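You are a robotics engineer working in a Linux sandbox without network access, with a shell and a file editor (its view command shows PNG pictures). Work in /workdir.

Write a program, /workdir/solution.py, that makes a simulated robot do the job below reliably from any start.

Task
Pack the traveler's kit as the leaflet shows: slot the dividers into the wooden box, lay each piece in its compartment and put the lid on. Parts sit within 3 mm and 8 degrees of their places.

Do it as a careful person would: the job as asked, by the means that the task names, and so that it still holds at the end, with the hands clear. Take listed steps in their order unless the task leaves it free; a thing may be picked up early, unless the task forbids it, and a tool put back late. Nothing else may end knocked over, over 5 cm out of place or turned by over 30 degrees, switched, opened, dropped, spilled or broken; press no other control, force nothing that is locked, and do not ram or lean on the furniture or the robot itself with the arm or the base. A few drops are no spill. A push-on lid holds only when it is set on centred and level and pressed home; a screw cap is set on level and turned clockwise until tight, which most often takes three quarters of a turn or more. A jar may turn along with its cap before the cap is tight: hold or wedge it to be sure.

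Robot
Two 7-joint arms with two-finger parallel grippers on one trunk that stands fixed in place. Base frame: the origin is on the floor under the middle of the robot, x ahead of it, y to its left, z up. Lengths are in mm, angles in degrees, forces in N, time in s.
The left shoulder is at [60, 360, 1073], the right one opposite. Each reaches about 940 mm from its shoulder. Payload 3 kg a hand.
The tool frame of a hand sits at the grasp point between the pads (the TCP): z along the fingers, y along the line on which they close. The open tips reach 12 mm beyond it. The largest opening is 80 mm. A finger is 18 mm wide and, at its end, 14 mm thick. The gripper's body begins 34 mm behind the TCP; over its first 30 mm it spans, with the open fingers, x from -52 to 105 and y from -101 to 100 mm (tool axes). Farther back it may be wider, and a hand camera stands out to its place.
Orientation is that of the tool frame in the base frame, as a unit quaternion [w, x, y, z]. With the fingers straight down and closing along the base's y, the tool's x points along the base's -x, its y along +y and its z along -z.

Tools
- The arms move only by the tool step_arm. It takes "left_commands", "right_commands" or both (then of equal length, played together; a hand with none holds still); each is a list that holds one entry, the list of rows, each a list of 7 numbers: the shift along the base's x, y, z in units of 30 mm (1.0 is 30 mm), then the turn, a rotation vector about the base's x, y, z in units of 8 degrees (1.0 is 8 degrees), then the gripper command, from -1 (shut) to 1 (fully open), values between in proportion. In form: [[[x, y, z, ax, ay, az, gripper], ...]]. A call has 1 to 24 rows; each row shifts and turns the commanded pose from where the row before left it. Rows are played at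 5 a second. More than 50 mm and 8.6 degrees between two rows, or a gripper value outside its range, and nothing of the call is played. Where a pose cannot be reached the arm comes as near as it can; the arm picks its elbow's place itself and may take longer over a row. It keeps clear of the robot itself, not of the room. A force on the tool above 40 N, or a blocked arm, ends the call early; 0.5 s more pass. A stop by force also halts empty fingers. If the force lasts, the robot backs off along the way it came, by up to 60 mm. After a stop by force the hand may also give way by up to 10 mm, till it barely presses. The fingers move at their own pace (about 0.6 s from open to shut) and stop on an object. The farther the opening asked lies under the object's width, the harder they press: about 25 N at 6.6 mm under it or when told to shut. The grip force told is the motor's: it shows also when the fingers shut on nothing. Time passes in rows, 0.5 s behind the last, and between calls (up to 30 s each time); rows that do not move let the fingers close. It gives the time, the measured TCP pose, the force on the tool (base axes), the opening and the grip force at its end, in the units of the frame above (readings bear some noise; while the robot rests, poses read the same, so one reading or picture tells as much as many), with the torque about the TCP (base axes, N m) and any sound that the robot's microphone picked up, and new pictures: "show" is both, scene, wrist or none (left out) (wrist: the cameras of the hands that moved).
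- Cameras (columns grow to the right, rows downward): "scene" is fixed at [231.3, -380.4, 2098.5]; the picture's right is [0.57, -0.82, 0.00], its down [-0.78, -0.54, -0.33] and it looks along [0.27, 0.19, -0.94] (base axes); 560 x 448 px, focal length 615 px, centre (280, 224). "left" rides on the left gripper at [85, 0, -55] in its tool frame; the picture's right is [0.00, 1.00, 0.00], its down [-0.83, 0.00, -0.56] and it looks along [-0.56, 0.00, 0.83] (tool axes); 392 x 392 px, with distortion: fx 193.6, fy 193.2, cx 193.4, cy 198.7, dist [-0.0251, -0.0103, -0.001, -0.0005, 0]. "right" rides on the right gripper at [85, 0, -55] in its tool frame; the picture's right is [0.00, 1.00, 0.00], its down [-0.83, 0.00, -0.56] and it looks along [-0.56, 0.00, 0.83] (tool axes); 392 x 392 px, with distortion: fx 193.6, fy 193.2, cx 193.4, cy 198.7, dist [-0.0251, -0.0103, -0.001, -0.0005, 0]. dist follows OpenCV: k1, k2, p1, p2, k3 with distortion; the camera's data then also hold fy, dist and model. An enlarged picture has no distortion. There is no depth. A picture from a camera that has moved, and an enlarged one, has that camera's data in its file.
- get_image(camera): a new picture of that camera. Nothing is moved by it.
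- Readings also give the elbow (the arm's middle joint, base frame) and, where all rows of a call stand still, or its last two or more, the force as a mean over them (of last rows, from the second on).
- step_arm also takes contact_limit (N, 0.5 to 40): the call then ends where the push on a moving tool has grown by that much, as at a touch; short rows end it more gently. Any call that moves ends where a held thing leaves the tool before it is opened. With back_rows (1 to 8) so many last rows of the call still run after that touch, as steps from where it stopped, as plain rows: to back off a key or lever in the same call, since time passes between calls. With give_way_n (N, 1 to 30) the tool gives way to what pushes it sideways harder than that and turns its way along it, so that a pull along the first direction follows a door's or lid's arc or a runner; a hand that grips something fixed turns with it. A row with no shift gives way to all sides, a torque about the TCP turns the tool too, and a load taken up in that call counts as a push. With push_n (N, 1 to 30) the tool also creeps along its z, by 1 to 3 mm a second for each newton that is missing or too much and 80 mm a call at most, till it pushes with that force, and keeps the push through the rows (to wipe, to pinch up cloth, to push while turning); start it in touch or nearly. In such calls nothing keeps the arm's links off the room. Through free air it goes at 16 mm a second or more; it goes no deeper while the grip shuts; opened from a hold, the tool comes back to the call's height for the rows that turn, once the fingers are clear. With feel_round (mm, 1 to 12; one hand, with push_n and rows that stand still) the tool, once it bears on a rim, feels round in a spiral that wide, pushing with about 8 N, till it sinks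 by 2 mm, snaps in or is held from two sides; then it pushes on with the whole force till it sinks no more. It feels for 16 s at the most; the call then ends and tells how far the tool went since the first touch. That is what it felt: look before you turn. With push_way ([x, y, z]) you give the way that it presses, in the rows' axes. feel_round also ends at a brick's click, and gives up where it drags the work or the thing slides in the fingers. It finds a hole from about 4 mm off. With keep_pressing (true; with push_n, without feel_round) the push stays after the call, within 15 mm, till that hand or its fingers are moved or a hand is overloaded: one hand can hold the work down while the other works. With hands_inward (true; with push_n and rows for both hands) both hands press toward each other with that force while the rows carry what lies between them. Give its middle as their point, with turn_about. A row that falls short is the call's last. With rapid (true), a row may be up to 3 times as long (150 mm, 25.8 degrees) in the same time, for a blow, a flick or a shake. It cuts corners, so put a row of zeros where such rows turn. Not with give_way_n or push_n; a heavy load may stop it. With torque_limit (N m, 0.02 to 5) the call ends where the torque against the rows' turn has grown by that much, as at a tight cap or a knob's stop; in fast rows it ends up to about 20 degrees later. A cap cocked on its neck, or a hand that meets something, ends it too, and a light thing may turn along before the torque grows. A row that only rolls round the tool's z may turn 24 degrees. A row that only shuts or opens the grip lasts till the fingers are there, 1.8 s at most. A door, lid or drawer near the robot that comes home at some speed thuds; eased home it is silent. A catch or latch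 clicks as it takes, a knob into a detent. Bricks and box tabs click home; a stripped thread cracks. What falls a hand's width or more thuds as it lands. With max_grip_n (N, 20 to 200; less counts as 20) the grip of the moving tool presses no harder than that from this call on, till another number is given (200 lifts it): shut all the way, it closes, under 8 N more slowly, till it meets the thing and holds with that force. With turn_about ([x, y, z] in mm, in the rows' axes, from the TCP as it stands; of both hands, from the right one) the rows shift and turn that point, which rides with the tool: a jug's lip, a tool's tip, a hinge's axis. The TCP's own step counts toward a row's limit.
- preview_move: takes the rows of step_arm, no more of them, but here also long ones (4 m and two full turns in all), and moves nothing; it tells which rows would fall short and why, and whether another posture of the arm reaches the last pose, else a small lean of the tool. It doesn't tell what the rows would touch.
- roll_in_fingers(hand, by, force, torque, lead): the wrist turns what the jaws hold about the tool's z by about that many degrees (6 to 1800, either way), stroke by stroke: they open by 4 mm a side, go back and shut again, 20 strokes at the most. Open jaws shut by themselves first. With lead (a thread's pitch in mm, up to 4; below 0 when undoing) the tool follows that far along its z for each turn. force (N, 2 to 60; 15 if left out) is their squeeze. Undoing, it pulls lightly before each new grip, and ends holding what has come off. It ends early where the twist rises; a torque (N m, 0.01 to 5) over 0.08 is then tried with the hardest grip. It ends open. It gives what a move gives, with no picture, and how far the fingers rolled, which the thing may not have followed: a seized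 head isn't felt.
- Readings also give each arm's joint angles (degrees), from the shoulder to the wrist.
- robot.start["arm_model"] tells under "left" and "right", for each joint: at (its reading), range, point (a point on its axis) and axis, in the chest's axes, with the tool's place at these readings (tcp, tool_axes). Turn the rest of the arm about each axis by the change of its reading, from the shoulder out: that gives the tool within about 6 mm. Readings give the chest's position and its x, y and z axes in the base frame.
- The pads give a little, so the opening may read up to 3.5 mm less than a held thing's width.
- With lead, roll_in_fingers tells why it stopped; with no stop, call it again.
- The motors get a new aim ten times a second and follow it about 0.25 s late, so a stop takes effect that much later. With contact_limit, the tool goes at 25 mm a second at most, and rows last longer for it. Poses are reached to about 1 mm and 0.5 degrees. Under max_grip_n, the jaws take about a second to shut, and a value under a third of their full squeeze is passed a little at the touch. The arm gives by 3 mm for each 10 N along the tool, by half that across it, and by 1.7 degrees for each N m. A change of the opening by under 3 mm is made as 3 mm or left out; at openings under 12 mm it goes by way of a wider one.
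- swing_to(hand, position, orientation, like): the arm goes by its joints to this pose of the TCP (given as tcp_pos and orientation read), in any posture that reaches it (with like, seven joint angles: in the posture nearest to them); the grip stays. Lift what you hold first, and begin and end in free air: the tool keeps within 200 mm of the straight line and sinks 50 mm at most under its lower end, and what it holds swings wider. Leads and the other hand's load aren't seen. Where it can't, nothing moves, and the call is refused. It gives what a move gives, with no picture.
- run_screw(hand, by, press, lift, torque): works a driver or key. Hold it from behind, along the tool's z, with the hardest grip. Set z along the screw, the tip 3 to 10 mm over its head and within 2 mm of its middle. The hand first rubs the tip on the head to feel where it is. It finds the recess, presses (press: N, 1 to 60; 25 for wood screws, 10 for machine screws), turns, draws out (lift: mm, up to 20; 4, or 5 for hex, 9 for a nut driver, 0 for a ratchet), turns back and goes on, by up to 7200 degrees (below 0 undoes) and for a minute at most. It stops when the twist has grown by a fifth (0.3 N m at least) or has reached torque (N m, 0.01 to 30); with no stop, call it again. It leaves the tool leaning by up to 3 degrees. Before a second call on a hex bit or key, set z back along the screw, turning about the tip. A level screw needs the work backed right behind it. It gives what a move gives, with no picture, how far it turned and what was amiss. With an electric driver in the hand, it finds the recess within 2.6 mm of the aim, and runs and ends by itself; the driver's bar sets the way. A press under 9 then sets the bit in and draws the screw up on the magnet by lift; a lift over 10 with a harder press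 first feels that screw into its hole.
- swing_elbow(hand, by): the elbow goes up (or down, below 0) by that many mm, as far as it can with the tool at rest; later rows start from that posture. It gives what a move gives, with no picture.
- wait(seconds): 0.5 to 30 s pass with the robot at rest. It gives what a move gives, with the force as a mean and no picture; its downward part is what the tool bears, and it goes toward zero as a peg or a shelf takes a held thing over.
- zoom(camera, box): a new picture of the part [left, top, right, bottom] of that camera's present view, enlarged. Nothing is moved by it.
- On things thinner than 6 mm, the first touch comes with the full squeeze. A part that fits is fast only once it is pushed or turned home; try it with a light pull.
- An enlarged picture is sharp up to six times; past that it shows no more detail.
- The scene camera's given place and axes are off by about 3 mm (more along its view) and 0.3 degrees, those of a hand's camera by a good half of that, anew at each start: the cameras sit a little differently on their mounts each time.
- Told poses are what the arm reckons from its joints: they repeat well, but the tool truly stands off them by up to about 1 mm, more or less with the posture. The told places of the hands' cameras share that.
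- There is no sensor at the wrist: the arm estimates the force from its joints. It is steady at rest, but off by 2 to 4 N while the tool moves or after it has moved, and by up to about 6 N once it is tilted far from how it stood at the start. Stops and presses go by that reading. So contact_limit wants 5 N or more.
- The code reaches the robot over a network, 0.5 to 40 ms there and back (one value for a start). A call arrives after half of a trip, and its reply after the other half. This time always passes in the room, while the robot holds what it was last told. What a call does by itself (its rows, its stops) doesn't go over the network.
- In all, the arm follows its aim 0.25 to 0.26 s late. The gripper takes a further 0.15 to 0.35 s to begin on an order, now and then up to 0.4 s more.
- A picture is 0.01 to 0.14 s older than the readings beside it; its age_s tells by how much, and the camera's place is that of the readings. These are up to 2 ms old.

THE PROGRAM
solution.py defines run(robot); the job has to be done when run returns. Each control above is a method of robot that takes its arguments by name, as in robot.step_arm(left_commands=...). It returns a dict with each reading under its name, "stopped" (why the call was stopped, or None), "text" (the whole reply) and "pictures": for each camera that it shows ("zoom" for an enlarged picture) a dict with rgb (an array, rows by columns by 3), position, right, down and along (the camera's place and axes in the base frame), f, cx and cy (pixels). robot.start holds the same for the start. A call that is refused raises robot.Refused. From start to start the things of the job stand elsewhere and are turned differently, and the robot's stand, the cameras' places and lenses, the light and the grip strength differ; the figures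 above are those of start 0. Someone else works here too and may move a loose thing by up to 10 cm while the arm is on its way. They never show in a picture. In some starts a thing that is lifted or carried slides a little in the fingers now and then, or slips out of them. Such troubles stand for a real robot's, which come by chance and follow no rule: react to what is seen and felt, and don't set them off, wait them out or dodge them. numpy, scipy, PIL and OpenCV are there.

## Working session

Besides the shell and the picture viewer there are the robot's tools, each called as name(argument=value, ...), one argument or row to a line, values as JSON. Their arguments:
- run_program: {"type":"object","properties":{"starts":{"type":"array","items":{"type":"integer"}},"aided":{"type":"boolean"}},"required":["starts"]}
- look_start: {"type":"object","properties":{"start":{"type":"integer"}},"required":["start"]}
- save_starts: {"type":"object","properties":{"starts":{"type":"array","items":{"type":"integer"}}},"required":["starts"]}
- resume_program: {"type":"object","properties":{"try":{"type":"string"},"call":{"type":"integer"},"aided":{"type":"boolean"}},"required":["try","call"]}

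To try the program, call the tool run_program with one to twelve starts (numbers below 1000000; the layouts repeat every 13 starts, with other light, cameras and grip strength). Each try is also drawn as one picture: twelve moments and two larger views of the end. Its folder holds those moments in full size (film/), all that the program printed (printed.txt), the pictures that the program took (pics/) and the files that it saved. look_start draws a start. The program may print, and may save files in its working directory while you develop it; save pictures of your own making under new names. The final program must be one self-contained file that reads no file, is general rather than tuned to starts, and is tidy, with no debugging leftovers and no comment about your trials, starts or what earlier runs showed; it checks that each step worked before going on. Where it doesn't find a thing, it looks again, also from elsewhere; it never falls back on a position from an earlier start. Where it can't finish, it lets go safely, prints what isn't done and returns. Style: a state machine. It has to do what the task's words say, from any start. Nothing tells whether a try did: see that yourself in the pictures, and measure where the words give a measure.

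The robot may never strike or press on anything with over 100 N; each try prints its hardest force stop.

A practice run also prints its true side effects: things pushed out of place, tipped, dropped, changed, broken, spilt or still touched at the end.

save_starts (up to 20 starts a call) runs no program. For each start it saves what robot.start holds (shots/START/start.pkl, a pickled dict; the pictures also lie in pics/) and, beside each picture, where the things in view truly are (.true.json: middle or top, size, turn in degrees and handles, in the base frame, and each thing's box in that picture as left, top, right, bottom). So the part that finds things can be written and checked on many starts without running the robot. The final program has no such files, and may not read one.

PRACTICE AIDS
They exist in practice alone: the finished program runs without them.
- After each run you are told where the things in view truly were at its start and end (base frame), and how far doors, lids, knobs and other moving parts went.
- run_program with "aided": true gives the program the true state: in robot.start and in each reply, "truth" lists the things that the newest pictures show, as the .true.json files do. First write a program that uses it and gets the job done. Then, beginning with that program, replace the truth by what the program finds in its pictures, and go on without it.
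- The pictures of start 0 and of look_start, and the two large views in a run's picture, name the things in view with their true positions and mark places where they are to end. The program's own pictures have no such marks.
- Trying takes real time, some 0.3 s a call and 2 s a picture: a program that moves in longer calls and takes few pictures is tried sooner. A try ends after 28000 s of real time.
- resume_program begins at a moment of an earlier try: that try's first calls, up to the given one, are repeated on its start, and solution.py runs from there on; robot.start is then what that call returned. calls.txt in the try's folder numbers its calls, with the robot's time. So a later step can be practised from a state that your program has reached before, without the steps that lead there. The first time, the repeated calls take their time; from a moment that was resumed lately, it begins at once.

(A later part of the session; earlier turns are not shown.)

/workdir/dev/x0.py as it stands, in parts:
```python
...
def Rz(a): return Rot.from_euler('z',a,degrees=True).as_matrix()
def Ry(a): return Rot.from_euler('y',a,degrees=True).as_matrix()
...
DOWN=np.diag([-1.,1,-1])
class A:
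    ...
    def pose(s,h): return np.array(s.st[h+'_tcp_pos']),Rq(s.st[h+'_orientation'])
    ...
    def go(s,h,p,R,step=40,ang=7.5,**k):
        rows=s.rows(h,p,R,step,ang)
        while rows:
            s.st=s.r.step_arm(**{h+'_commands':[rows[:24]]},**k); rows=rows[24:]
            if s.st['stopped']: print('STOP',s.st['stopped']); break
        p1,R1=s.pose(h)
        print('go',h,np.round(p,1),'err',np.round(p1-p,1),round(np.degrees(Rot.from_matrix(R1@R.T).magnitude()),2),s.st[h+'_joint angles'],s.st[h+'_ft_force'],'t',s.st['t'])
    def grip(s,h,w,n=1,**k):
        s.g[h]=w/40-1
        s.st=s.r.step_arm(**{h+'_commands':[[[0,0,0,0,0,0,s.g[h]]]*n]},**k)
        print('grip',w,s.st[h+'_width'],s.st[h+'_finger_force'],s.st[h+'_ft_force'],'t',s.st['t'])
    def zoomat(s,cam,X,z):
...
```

View /workdir/view/a.png

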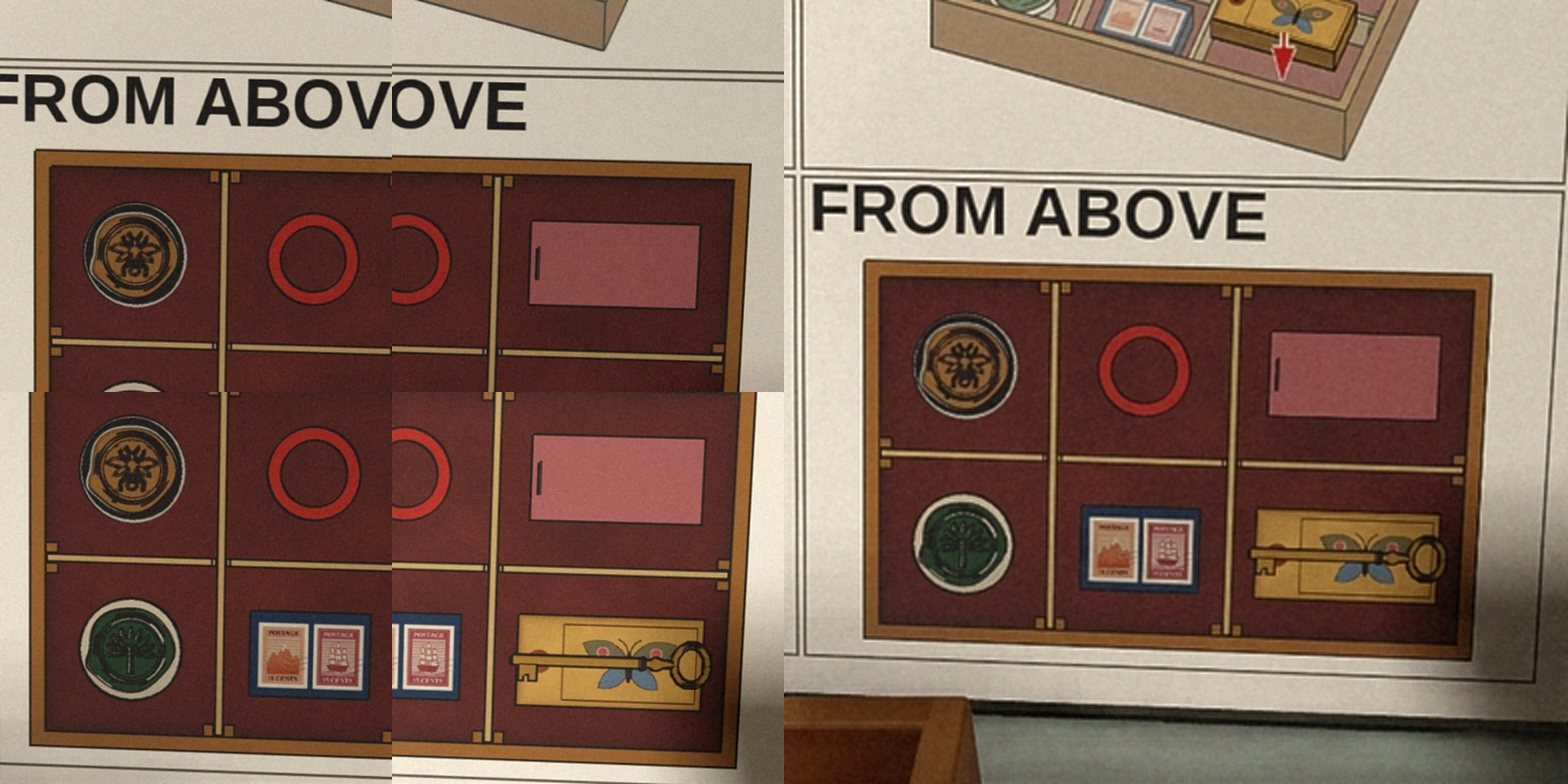

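View /workdir/runs/004_start2/film.png

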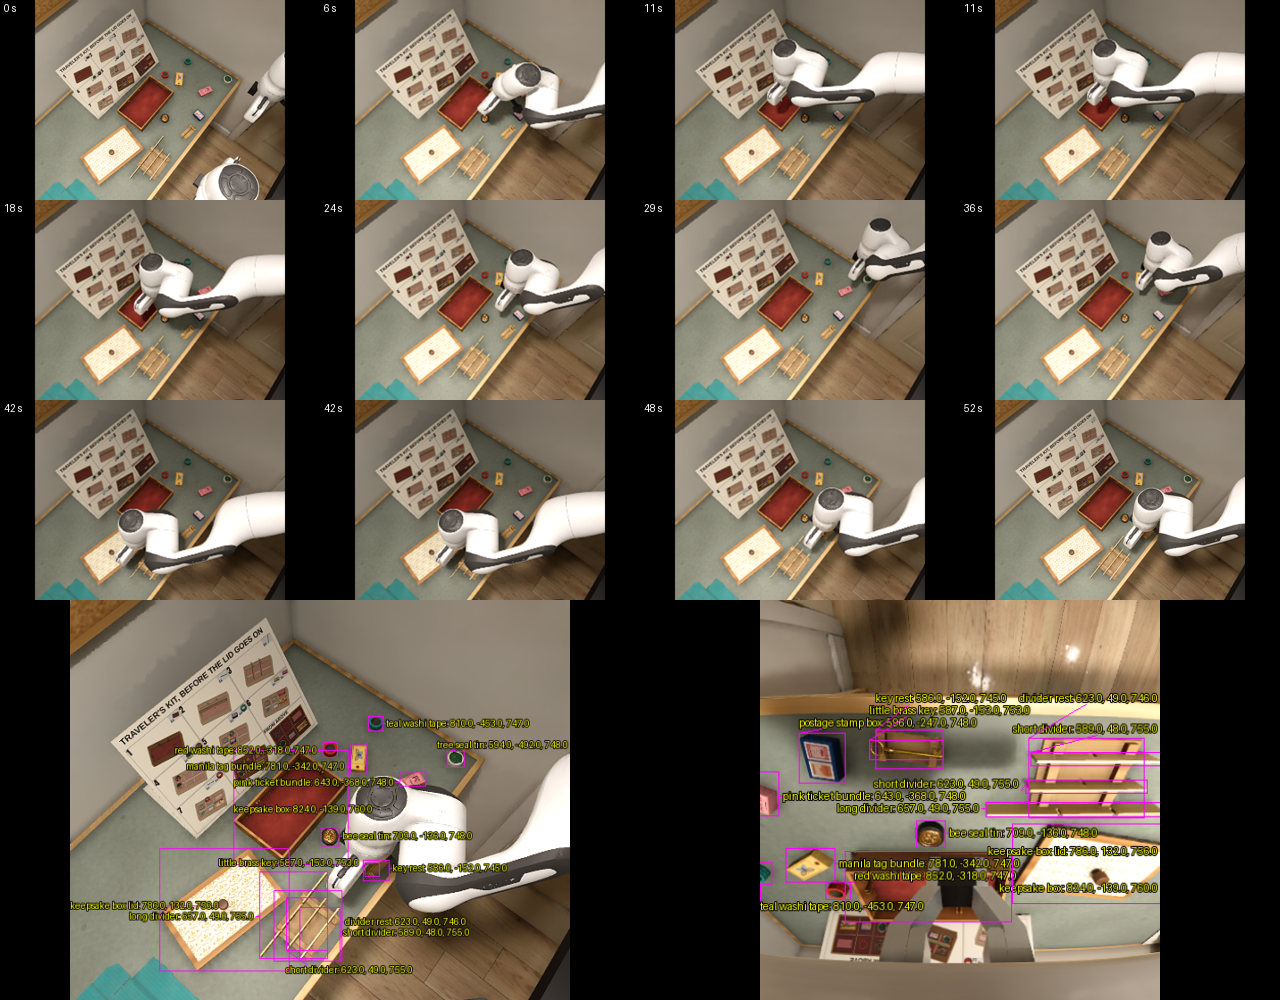

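```bash
cd /workdir; python3 -c "
import pickle,cv2,numpy as np
o=pickle.load(open('dev/d2.pkl','rb'))
im=np.ascontiguousarray(o['leaf'][0]['rgb'][::-1,::-1,::-1])
src=np.float32([[864-784,261],[1492-784,274],[1470-784,660],[864-784,637]])/2-0.25
S=6
dst=np.float32([[-118.5,-73.5],[118.5,-73.5],[118.5,73.5],[-118.5,73.5]])*S+[750,480]
H=cv2.getPerspectiveTransform(src,dst.astype('f'))
w=cv2.warpPerspective(im,H,(1500,960),flags=cv2.INTER_CUBIC)
for x in range(-120,121,10):
    cv2.line(w,(750+x*S,0),(750+x*S,12),(255,0,0),1); cv2.putText(w,str(x),(750+x*S-12,26),0,0.4,(255,0,0),1)
cv2.imwrite('view/a.png',w)
names=['bee','tree','teal','red','stamp','pink','manila','key']
rows=[np.hstack([o[n][k]['rgb'][::-1,::-1,::-1] for n in names[j*4:j*4+4]]) for j in (0,1) for k in (0,1)]
cv2.imwrite('view/b.png',np.vstack(rows))
"
```

```text
(no output)
```

View /workdir/view/a.png

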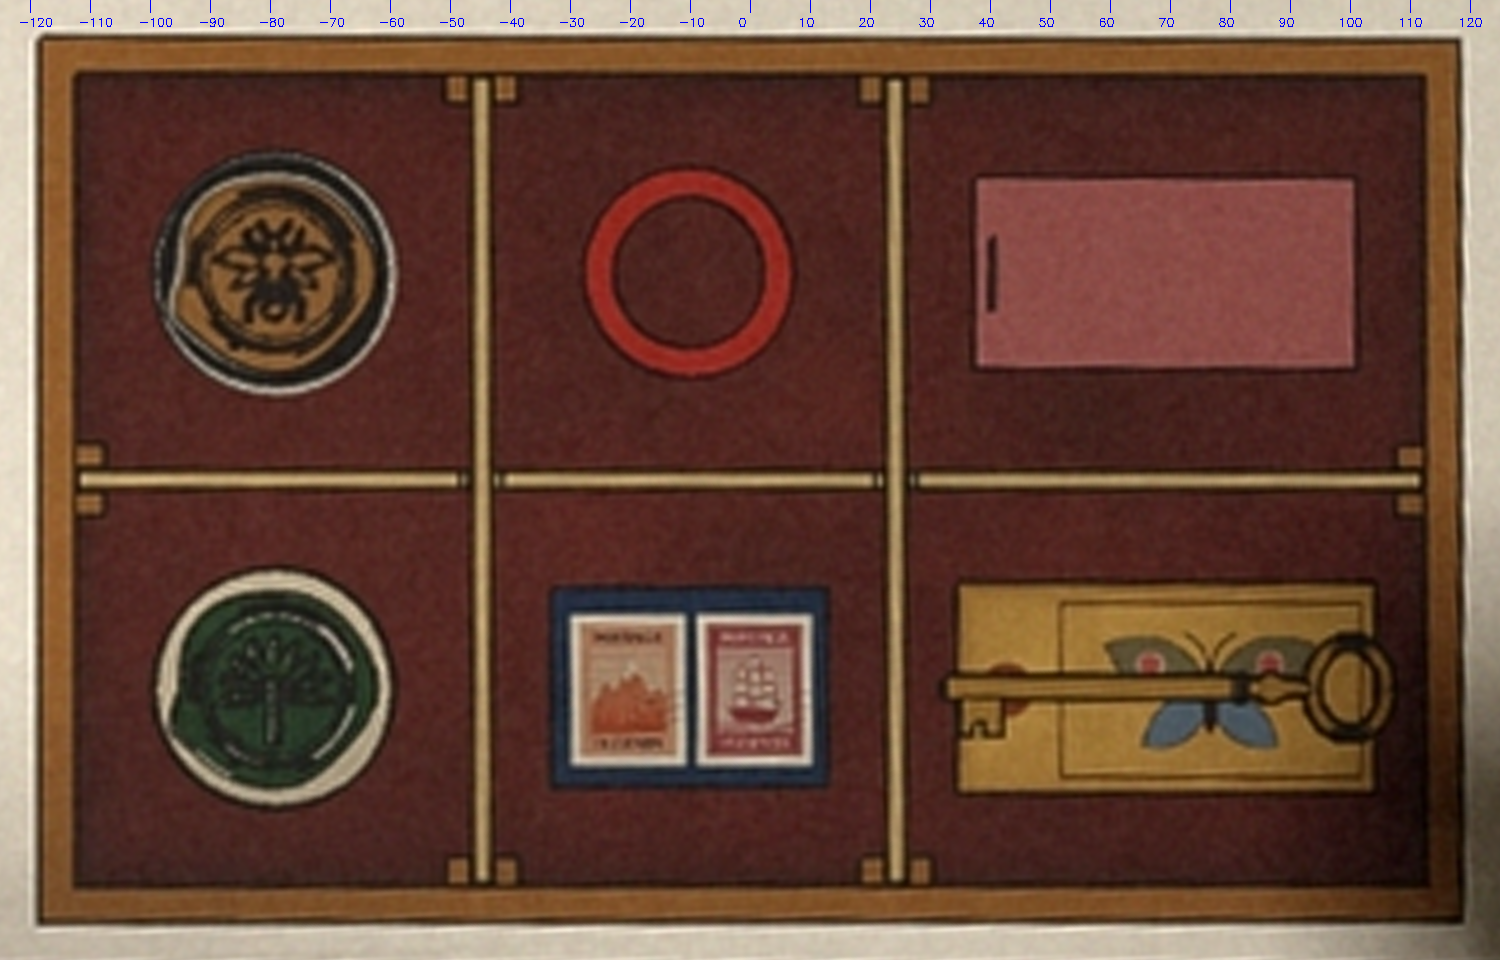

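View /workdir/view/b.png

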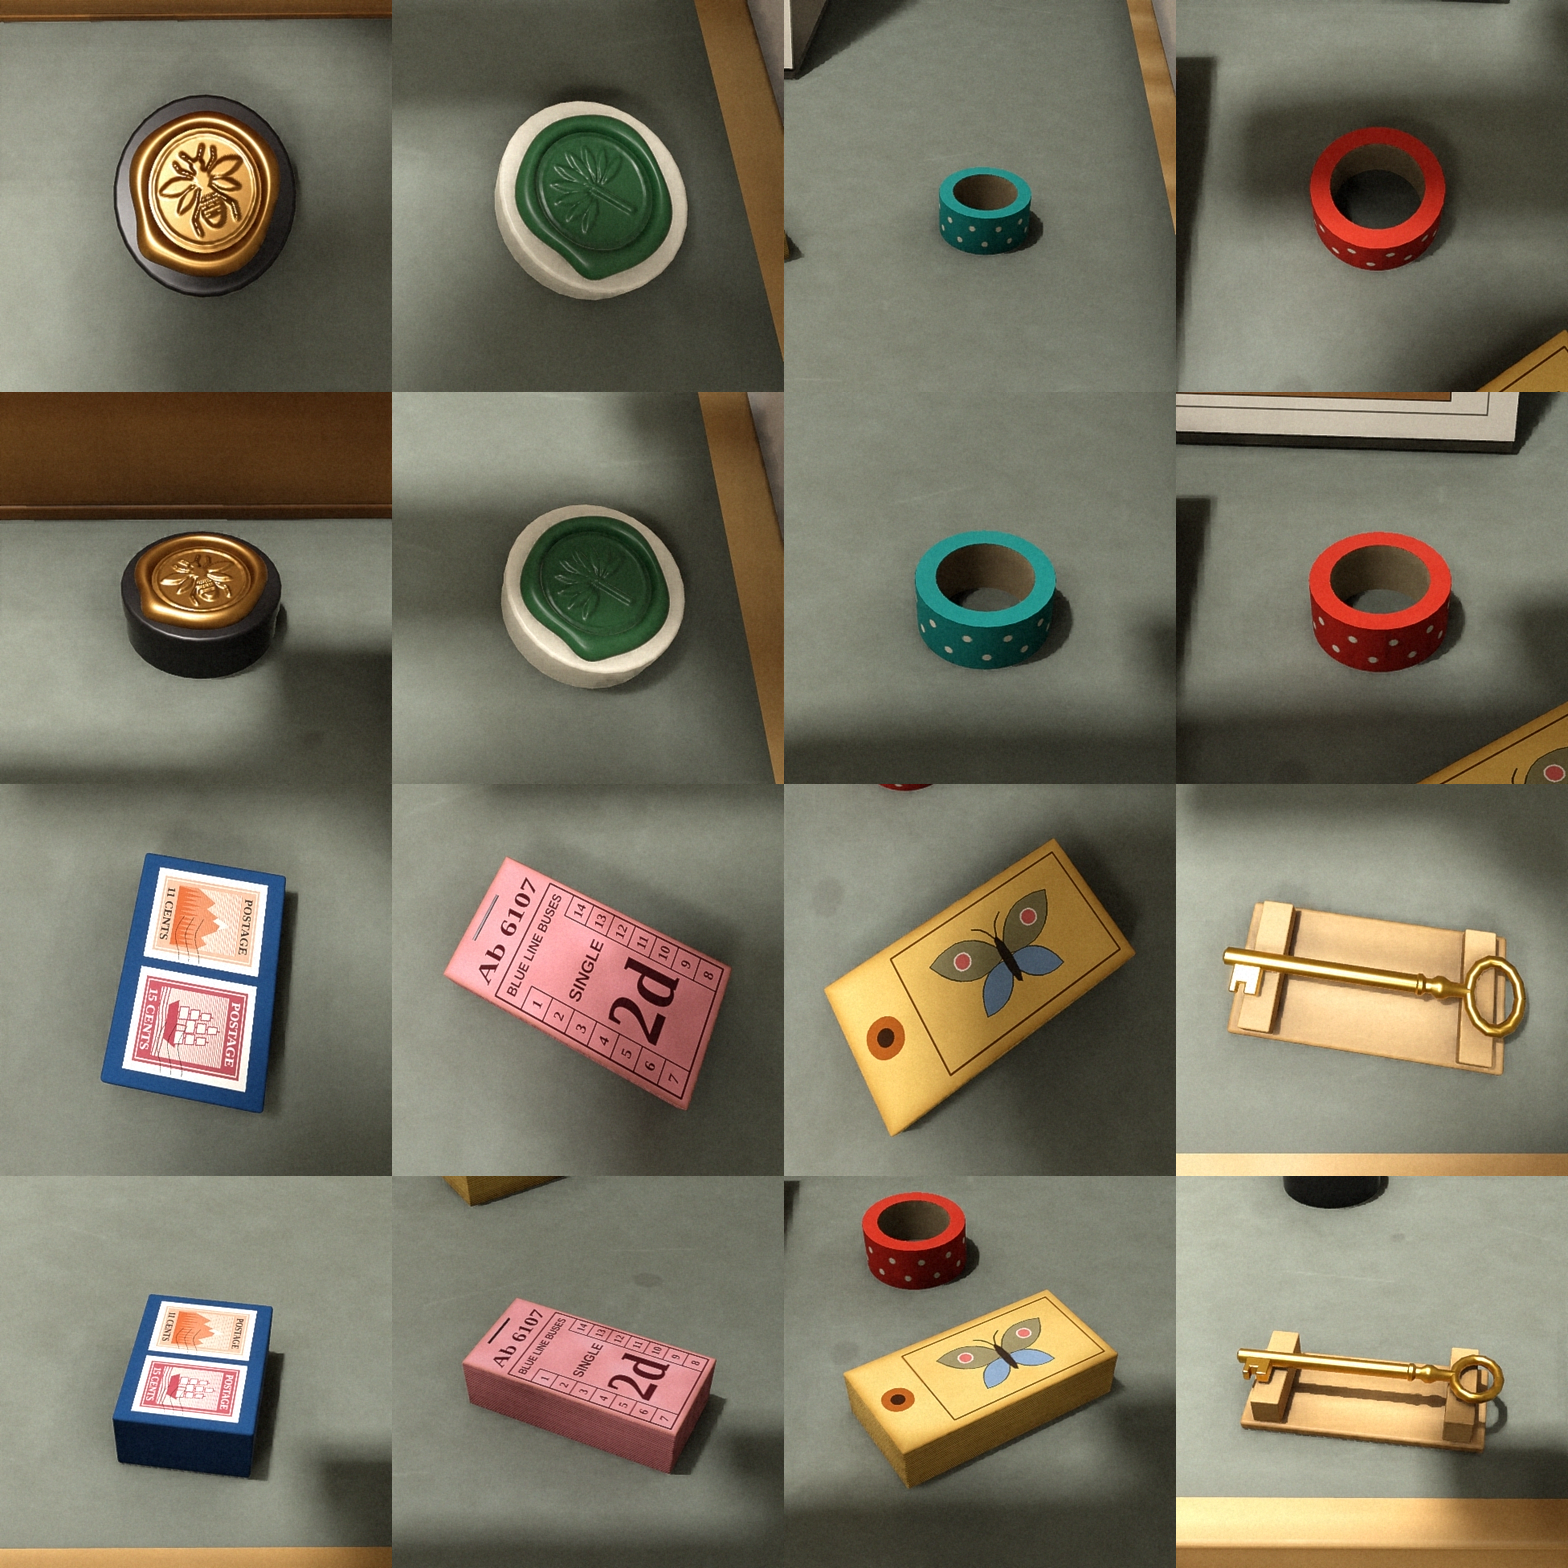

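```bash
cd /workdir; python3 -c "
import pickle,cv2,numpy as np
o=pickle.load(open('dev/d2.pkl','rb'))
f=lambda p:p['rgb'][::-1,::-1,::-1]
r1=np.hstack([f(p) for p in o['div'][2::-1]]+[f(o['lid'][0])])
r2=np.hstack([f(p) for p in o['div'][:2:-1]]+[f(o['lid'][1])])
r3=np.hstack([f(p) for p in o['fing'][:3]]+[f(o['lid'][2])])
cv2.imwrite('view/a.png',np.vstack([r1,r2,r3]))
"
```

```text
(no output)
```

View /workdir/view/a.png

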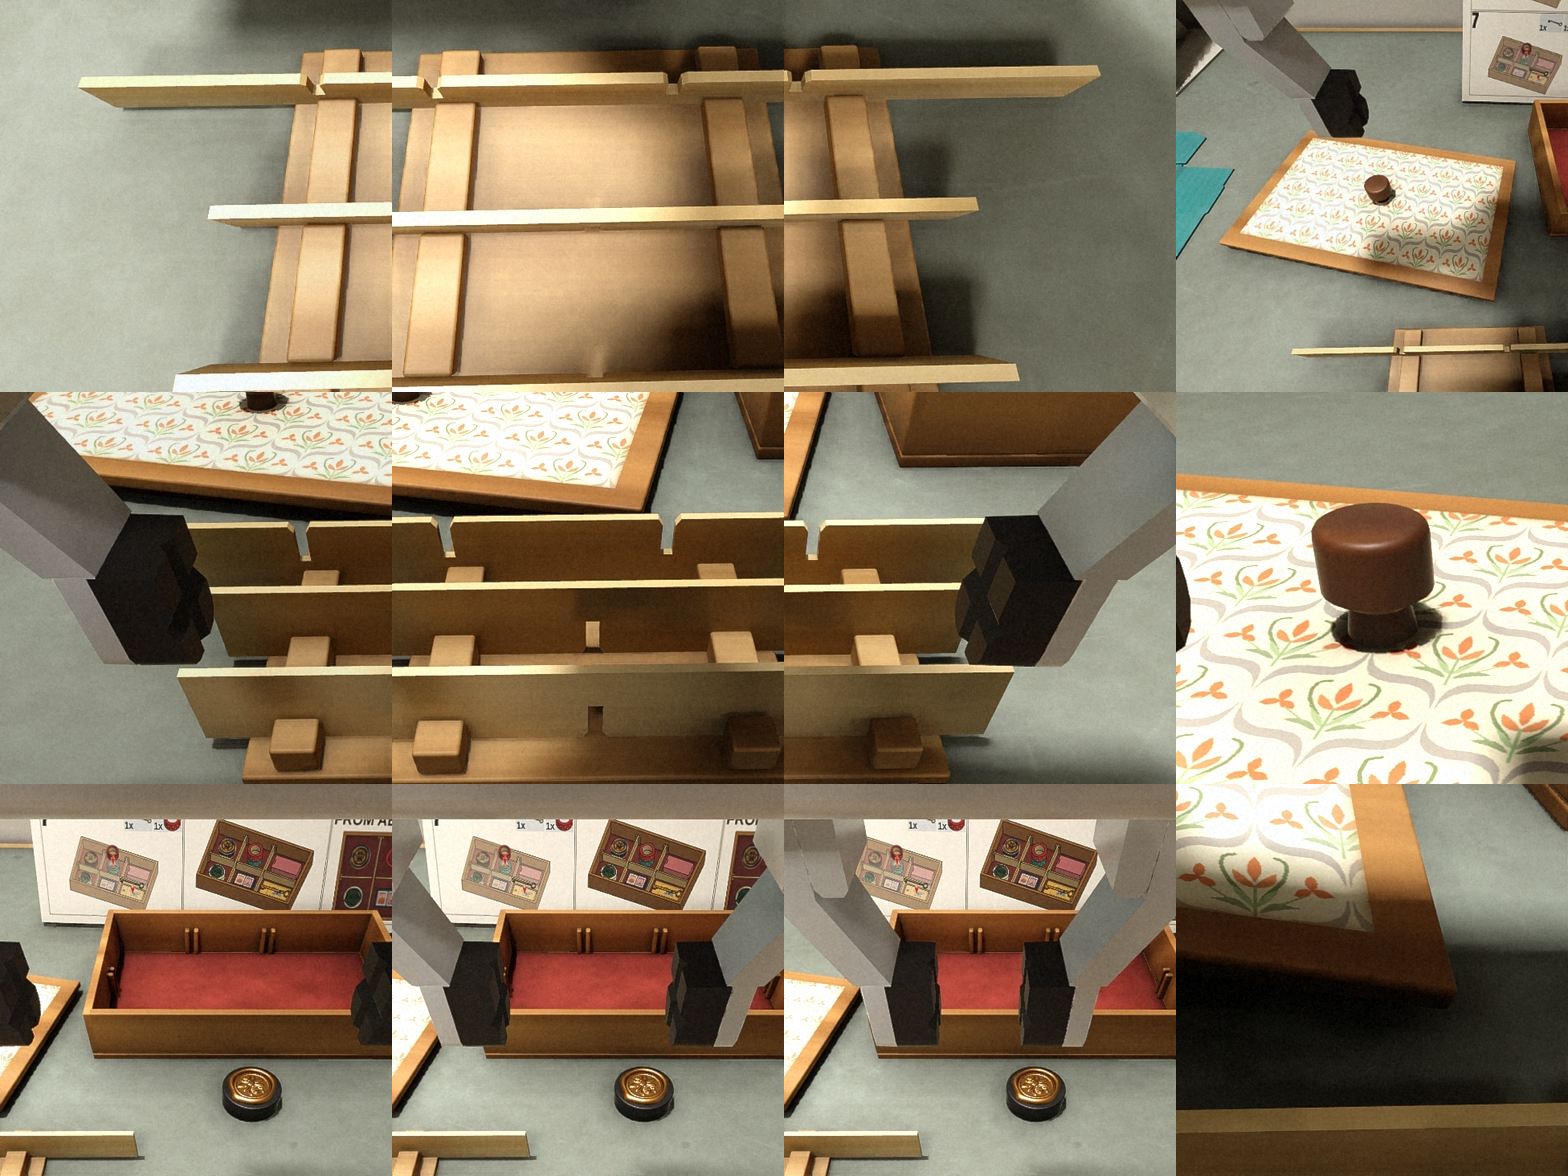

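```bash
cd /workdir; cat > dev/e3.py <<'E'
def run(robot):
    a=A(robot); out={}
    def shot(name,X,z,cam='right',of='right'):
        p=a.zoomat(cam,X,z)
        if p is not None: out.setdefault(name,[]).append(dict(p,tcp=a.pose(of)[0],R=a.pose(of)[1],w=a.st[of+'_width']))
    def touch(h,d,n=10,lim=5):
        rows=[[*[float(x)/30/n for x in d],0,0,0,a.g[h]]]*n
        a.st=robot.step_arm(**{h+'_commands':[rows]},contact_limit=lim)
        s=a.st['stopped']; p=a.st[h+'_tcp_pos']; f=a.st[h+'_ft_force']
        print('touch',d,p,f,s, 't',a.st['t'])
    a.go('left',[380,200,1050],DOWN)
    a.go('left',[470,40,1000],Ry(-56)@DOWN)
    a.go('right',[600,-250,1000],DOWN)
    a.go('right',[720,40,900],DOWN)
    a.grip('right',30)
    for yaw in (0,90,180):
        a.go('right',[720,40,900],Rz(yaw)@DOWN)
        shot('hand',[720,40,990],1.2,'left')
        shot('hand',[720,40,940],2.8,'left')
        shot('hand',[720,40,912],6,'left')
    a.go('right',[720,40,900],Rz(90)@DOWN)
    a.go('left',[400,300,1050],DOWN)
    a.grip('right',0)
    # table height
    a.go('right',[680,-260,850],Rz(90)@DOWN)
    a.go('right',[680,-260,765],Rz(90)@DOWN)
    touch('right',[0,0,-20])
    a.st=robot.wait(seconds=0.5); print(a.st['right_tcp_pos'],a.st['right_ft_force'])
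    a.go('right',[680,-260,850],Rz(90)@DOWN)
    # box floor
    a.go('right',[800,-139,850],Rz(90)@DOWN)
    a.go('right',[800,-139,770],Rz(90)@DOWN)
    touch('right',[0,0,-20])
    a.st=robot.wait(seconds=0.5); print(a.st['right_tcp_pos'],a.st['right_ft_force'])
    a.go('right',[800,-139,850],Rz(90)@DOWN)
    # finger profile at table edge
    a.go('right',[500,-310,850],Rz(91)@DOWN)
    for depth in (6,10,14,18,22,26,30,34):
        a.go('right',[505,-310,752-depth],Rz(91)@DOWN)
        touch('right',[45,0,0],n=20)
        print('depth',depth)
        a.go('right',[505,-310,752-depth],Rz(91)@DOWN)
    a.go('right',[500,-310,850],Rz(91)@DOWN)
    # slide the box
    a.grip('right',30)
    R=Rz(91)@DOWN
    a.go('right',[753.5,-139,850],R)
    a.go('right',[753.5,-139,776],R)
    a.grip('right',0)
    a.go('right',[753.5,-139,786],R,step=5)
    a.st=robot.wait(seconds=0.5); print(a.st['right_tcp_pos'],a.st['right_ft_force'],a.st['right_wrist_torque'])
    shot('boxlift',[824,-139,770],4,'scene')
    a.go('right',[753.5,-139,776],R,step=5)
    a.go('right',[763.5,-70,776],R,step=8)
    a.grip('right',30)
    a.go('right',[753.5,-70,850],R)
    a.go('right',[600,-300,950],DOWN)
    # lid
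    a.go('left',[700,132,900],DOWN)
    a.go('left',[786,132,850],DOWN)
    a.grip('left',50)
    a.go('left',[786,132,767],DOWN)
    a.grip('left',0)
    a.go('left',[786,132,850],DOWN,step=20)
    a.go('left',[750,60,1020],DOWN,step=20)
    a.st=robot.wait(seconds=0.5); print(a.st['left_tcp_pos'],a.st['left_ft_force'],a.st['left_wrist_torque'])
    a.go('right',[520,-60,1000],Ry(-56)@DOWN)
    shot('lid',[750,60,1000],1.5,'right','left')
    shot('lid',[680,-50,1000],6,'right','left')
    shot('lid',[750,60,1010],6,'right','left')
    a.go('right',[540,-60,930],Ry(-70)@DOWN)
    shot('lid',[750,60,1000],1.5,'right','left')
    shot('lid',[680,-50,1000],6,'right','left')
    shot('lid',[750,60,1020],1,'left','left')
    pickle.dump(out,open('out.pkl','wb'))
E
cat dev/x0.py dev/e3.py > solution.py
```

```text
(no output)
```

run_program(
  starts=[2],
)

```text
start 2: the program ran to its end; ended at 105 s after 84 calls; force stops 1, the hardest at 40 N; side effects: none; picture: runs/005_start2/film.png
truly, at the start (base frame, mm): keepsake box middle [824.0, -139.0, 760.0], turned -89.0 degrees; long divider middle [657.0, 49.0, 755.0], turned -89.0 degrees; short divider middle [589.0, 48.0, 755.0], turned -89.0 degrees; short divider middle [623.0, 49.0, 755.0], turned -89.0 degrees; bee seal tin middle [709.0, -136.0, 748.0], turned -69.0 degrees; tree seal tin middle [594.0, -492.0, 748.0], turned -32.0 degrees; teal washi tape middle [810.0, -453.0, 747.0], turned 35.0 degrees; postage stamp box middle [596.0, -247.0, 748.0], turned 171.0 degrees; pink ticket bundle middle [643.0, -368.0, 748.0], turned -115.0 degrees; manila tag bundle middle [781.0, -342.0, 747.0], turned -58.0 degrees; red washi tape middle [852.0, -318.0, 747.0], turned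 -6.0 degrees; little brass key middle [587.0, -153.0, 753.0], turned -98.0 degrees; keepsake box lid middle [786.0, 132.0, 756.0], turned -102.0 degrees; key rest middle [586.0, -152.0, 745.0], turned -98.0 degrees; divider rest middle [623.0, 49.0, 746.0], turned -89.0 degrees
truly, at the end (base frame, mm): keepsake box middle [836.0, -80.0, 760.0], turned -90.0 degrees; long divider middle [657.0, 49.0, 755.0], turned -89.0 degrees; short divider middle [589.0, 48.0, 755.0], turned -89.0 degrees; short divider middle [623.0, 49.0, 755.0], turned -89.0 degrees; bee seal tin middle [709.0, -136.0, 748.0], turned -69.0 degrees; tree seal tin middle [594.0, -492.0, 748.0], turned -32.0 degrees; teal washi tape middle [810.0, -453.0, 747.0], turned 35.0 degrees; postage stamp box middle [596.0, -247.0, 748.0], turned 171.0 degrees; pink ticket bundle middle [643.0, -368.0, 748.0], turned -115.0 degrees; manila tag bundle middle [781.0, -342.0, 747.0], turned -58.0 degrees; red washi tape middle [852.0, -318.0, 747.0], turned -6.0 degrees; little brass key middle [587.0, -153.0, 753.0], turned -98.0 degrees; keepsake box lid middle [778.0, 159.0, 756.0], turned -92.0 degrees; key rest middle [586.0, -152.0, 745.0], turned -98.0 degrees; divider rest middle [623.0, 49.0, 746.0], turned -89.0 degrees; teal box inner wall middle [735.0, 327.0, 741.0], turned to -0.0 degrees (shut 90.0, open 0.0)
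truly, parts that move: teal box left front ear turns from 90 (shut) to 0 (open) degrees: -0 at the start, -0 to -0 on the way, -0 at the end; teal box inner wall turns from 90 (shut) to 0 (open) degrees: -0 at the start, -0 to -0 on the way, -0 at the end; teal box wall top turns from 90 (shut) to 0 (open) degrees: -0 at the start, -0 to -0 on the way, -0 at the end
 -139.   776. ] err [-0.5  0.  -0.1] 0.57 [2.0, 56.7, 20.5, 79.3, -23.6, 47.6, -61.1] [-0.3, 0.6, 1.2] t 76.3
grip 0 5.8 35.2 [-0.2, 0.4, 1.8] t 77.4
go right [ 753.5 -139.   786. ] err [ 0.1 -0.4 -0.5] 0.51 [1.5, 56.1, 21.2, 78.9, -22.9, 49.2, -62.2] [-0.3, 0.4, -0.9] t 78.5
[753.7, -139.4, 785.6] [-0.5, 0.5, -1.1] [-0.19, 0.1, -0.02]
go right [ 753.5 -139.   776. ] err [0.2 0.1 0.1] 0.29 [2.0, 57.0, 20.6, 78.6, -23.4, 48.4, -61.7] [0.7, -0.6, 2.1] t 80.4
go right [763.5 -70.  776. ] err [-0.4  0.2  0.4] 0.13 [9.3, 63.9, 20.5, 65.1, -22.7, 54.7, -58.9] [-1.1, 0.6, 1.3] t 82.7
grip 30 29.8 0.1 [-0.5, 0.9, 2.3] t 83.8
go right [753.5 -70.  850. ] err [ 0.2 -0.1 -0.8] 0.37 [7.7, 54.3, 22.0, 71.6, -21.1, 58.0, -58.0] [0.3, 0.4, 1.2] t 84.8
go right [ 600 -300  950] err [ 0.1 -0.2  0.9] 0.38 [-3.1, 8.2, 9.5, 127.5, -1.9, 44.1, 7.6] [-0.4, 1.0, 1.9] t 87.9
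go left [700 132 900] err [-0.9  0.3  0.6] 0.49 [23.5, 33.8, -4.5, 96.0, 3.0, 50.7, 17.9] [-0.1, 1.0, -0.7] t 90.4
go left [786 132 850] err [ 0.2 -0.2 -0.2] 0.11 [20.0, 54.2, -3.9, 67.9, 3.8, 58.0, 15.7] [-1.6, 1.1, -0.8] t 91.5
grip 50 50.0 0.0 [-1.2, 0.5, -0.3] t 92.6
STOP stopped in row 3 (left hand): the force on the tool passed its limit at 40 N (the readings are from after the stop); the commanded pose is now the measured one
go left [786 132 767] err [ 0.5 -0.2 17.3] 0.11 [19.8, 61.0, -3.6, 65.7, 3.8, 53.5, 15.8] [-2.1, -1.0, 2.9] t 93.9
grip 0 0.0 26.2 [-1.1, 0.9, -1.3] t 95.2
go left [786 132 850] err [-0.3 -0.3  0.5] 0.38 [19.8, 54.1, -3.6, 68.0, 3.6, 58.3, 15.8] [-0.1, 1.3, -0.4] t 96.7
go left [ 750   60 1020] err [-0.7 -0.3 -0.9] 0.28 [25.3, 41.8, -2.9, 64.4, 2.1, 73.9, 22.4] [0.3, 1.1, -2.3] t 99.2
[749.4, 59.9, 1019.1] [0.1, 1.2, -2.2] [-0.11, 0.23, 0.16]
go right [ 520  -60 1000] err [ 0.5 -0.2 -0.2] 0.26 [124.3, 41.6, -78.5, 148.0, 32.6, -12.6, 28.4] [-0.3, 0.6, 5.8] t 104.1
refused 397 is not a number from 0 to 392 [np.float64(135.55150569209493), np.float64(91.19481688800045), np.float64(396.8848390254283), np.float64(352.52815022133376)]
go right [540 -60 930] err [-0.1  0.4 -0.3] 0.17 [108.4, 59.3, -59.3, 143.2, 38.8, -32.3, 39.8] [-1.3, 3.1, 5.1] t 105.2
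refused 398 is not a number from 0 to 392 [np.float64(136.18686518454095), np.float64(102.33369594265247), np.float64(397.5201985178743), np.float64(363.6670292759858)]
refused -2 is not a number from 0 to 392 [np.float64(-2.187194005385436), np.float64(85.73601083972187), np.float64(389.81280599461456), np.float64(477.73601083972187)]
```

```bash
cd /workdir; cut -c1-230 runs/005_start2/printed.txt | grep -v "^go " | head -40; grep "^go right \[ *720" runs/005_start2/printed.txt; cp runs/005_start2/out.pkl dev/d3.pkl; python3 -c "
import pickle,cv2,numpy as np
o=pickle.load(open('dev/d3.pkl','rb'))
print({k:len(v) for k,v in o.items()})
f=lambda p:p['rgb'][::-1,::-1,::-1]
L=o['hand']
def mark(p):
    im=np.ascontiguousarray(p['rgb'][:,:,::-1]).copy()
    M=np.array([p['right'],p['down'],p['along']])
    for z in range(-240,21,10):
      for y in range(-120,121,10):
        if (z%50 or y%50) and p['f']<400: continue
        if (z%20 or y%20) and 400<p['f']<800: continue
        v=M@(p['tcp']+[0,y,-z]-p['position']); u=p['f']*v[:2]/v[2]+[p['cx']-.5,p['cy']-.5]
        cv2.circle(im,(int(round(u[0])),int(round(u[1]))),2 if (y==0 and z==0) else 1,(0,0,255) if y==0 or z==0 else (0,255,0),-1)
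    return im[::-1,::-1]
cv2.imwrite('view/a.png',np.vstack([np.hstack([mark(p) for p in L[i*3:i*3+3]]) for i in range(3)]))
"
```

```text
grip 30 29.8 0.1 [0.1, 1.4, 0.3] t 10.8
grip 0 0.0 26.9 [0.1, 0.9, 2.4] t 24.3
touch [0, 0, -20] [679.7, -260.5, 752.4] [-1.4, 0.2, 3.8] stopped in row 8 (right hand): the force on the tool changed by as much as was asked; the commanded pose now lies on the row's line, as far along as the tool got t 29.8
[679.8, -260.5, 752.4] [-1.8, 0.4, 3.8]
touch [0, 0, -20] [800.4, -138.2, 757.4] [0.5, 0.5, 1.9] stopped in row 9 (right hand): the force on the tool changed by as much as was asked; the commanded pose now lies on the row's line, as far along as the tool got t 36.9
[800.5, -138.2, 757.4] [0.7, 0.7, 1.9]
touch [45, 0, 0] [521.8, -309.2, 746.3] [-1.5, 0.1, 1.2] stopped in row 10 (right hand): the force on the tool changed by as much as was asked; the commanded pose now lies on the row's line, as far along as the tool got t 45.1
depth 6
touch [45, 0, 0] [522.0, -310.4, 742.2] [-2.6, 0.5, 0.5] stopped in row 9 (right hand): the force on the tool changed by as much as was asked; the commanded pose now lies on the row's line, as far along as the tool got t 48.9
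depth 10
touch [45, 0, 0] [522.0, -309.7, 737.4] [-2.2, 1.3, 2.6] stopped in row 10 (right hand): the force on the tool changed by as much as was asked; the commanded pose now lies on the row's line, as far along as the tool got t 52.8
depth 14
touch [45, 0, 0] [520.7, -309.5, 734.3] [-1.2, 1.6, 1.5] stopped in row 9 (right hand): the force on the tool changed by as much as was asked; the commanded pose now lies on the row's line, as far along as the tool got t 56.7
depth 18
touch [45, 0, 0] [518.2, -310.2, 730.0] [0.5, 0.6, 2.1] stopped in row 8 (right hand): the force on the tool changed by as much as was asked; the commanded pose now lies on the row's line, as far along as the tool got t 60.3
depth 22
touch [45, 0, 0] [515.6, -309.4, 725.9] [-0.7, 0.9, 0.9] stopped in row 7 (right hand): the force on the tool changed by as much as was asked; the commanded pose now lies on the row's line, as far along as the tool got t 63.6
depth 26
touch [45, 0, 0] [513.6, -310.4, 722.4] [-0.9, 1.1, 1.6] stopped in row 6 (right hand): the force on the tool changed by as much as was asked; the commanded pose now lies on the row's line, as far along as the tool got t 66.9
depth 30
touch [45, 0, 0] [510.9, -310.4, 717.8] [-1.6, 0.4, 2.2] stopped in row 5 (right hand): the force on the tool changed by as much as was asked; the commanded pose now lies on the row's line, as far along as the tool got t 69.8
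depth 34
grip 30 30.0 0.1 [0.4, 1.3, 2.5] t 73.1
grip 0 5.8 35.2 [-0.2, 0.4, 1.8] t 77.4
[753.7, -139.4, 785.6] [-0.5, 0.5, -1.1] [-0.19, 0.1, -0.02]
grip 30 29.8 0.1 [-0.5, 0.9, 2.3] t 83.8
grip 50 50.0 0.0 [-1.2, 0.5, -0.3] t 92.6
STOP stopped in row 3 (left hand): the force on the tool passed its limit at 40 N (the readings are from after the stop); the commanded pose is now the measured one
grip 0 0.0 26.2 [-1.1, 0.9, -1.3] t 95.2
[749.4, 59.9, 1019.1] [0.1, 1.2, -2.2] [-0.11, 0.23, 0.16]
refused 397 is not a number from 0 to 392 [np.float64(135.55150569209493), np.float64(91.19481688800045), np.float64(396.8848390254283), np.float64(352.52815022133376)]
refused 398 is not a number from 0 to 392 [np.float64(136.18686518454095), np.float64(102.33369594265247), np.float64(397.5201985178743), np.float64(363.6670292759858)]
refused -2 is not a number from 0 to 392 [np.float64(-2.187194005385436), np.float64(85.73601083972187), np.float64(389.81280599461456), np.float64(477.73601083972187)]
go right [720  40 900] err [-0.1  0.3 -0.6] 0.11 [25.3, 53.3, 9.7, 62.6, -8.6, 64.7, 34.9] [0.0, 0.5, 0.9] t 8.8
go right [720  40 900] err [ 0.2 -0.5  1.1] 0.2 [25.3, 53.1, 9.7, 62.8, -8.6, 64.7, 34.9] [-0.2, 1.1, 0.2] t 11.6
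go right [720  40 900] err [-0.1  0.  -0.5] 0.34 [17.5, 55.3, 23.0, 62.0, -20.8, 66.3, -50.5] [-0.7, 0.0, 1.7] t 14.7
go right [720  40 900] err [-0.4  0.  -0.8] 0.36 [10.8, 58.2, 35.2, 62.3, -32.1, 68.0, -135.9] [0.6, 1.0, 1.1] t 17.7
go right [720  40 900] err [ 0.3 -0.3  0.6] 0.54 [17.1, 55.1, 23.5, 62.5, -20.8, 65.9, -49.9] [-0.2, 0.7, 1.4] t 20.9
{'hand': 9, 'boxlift': 1, 'lid': 3}
```

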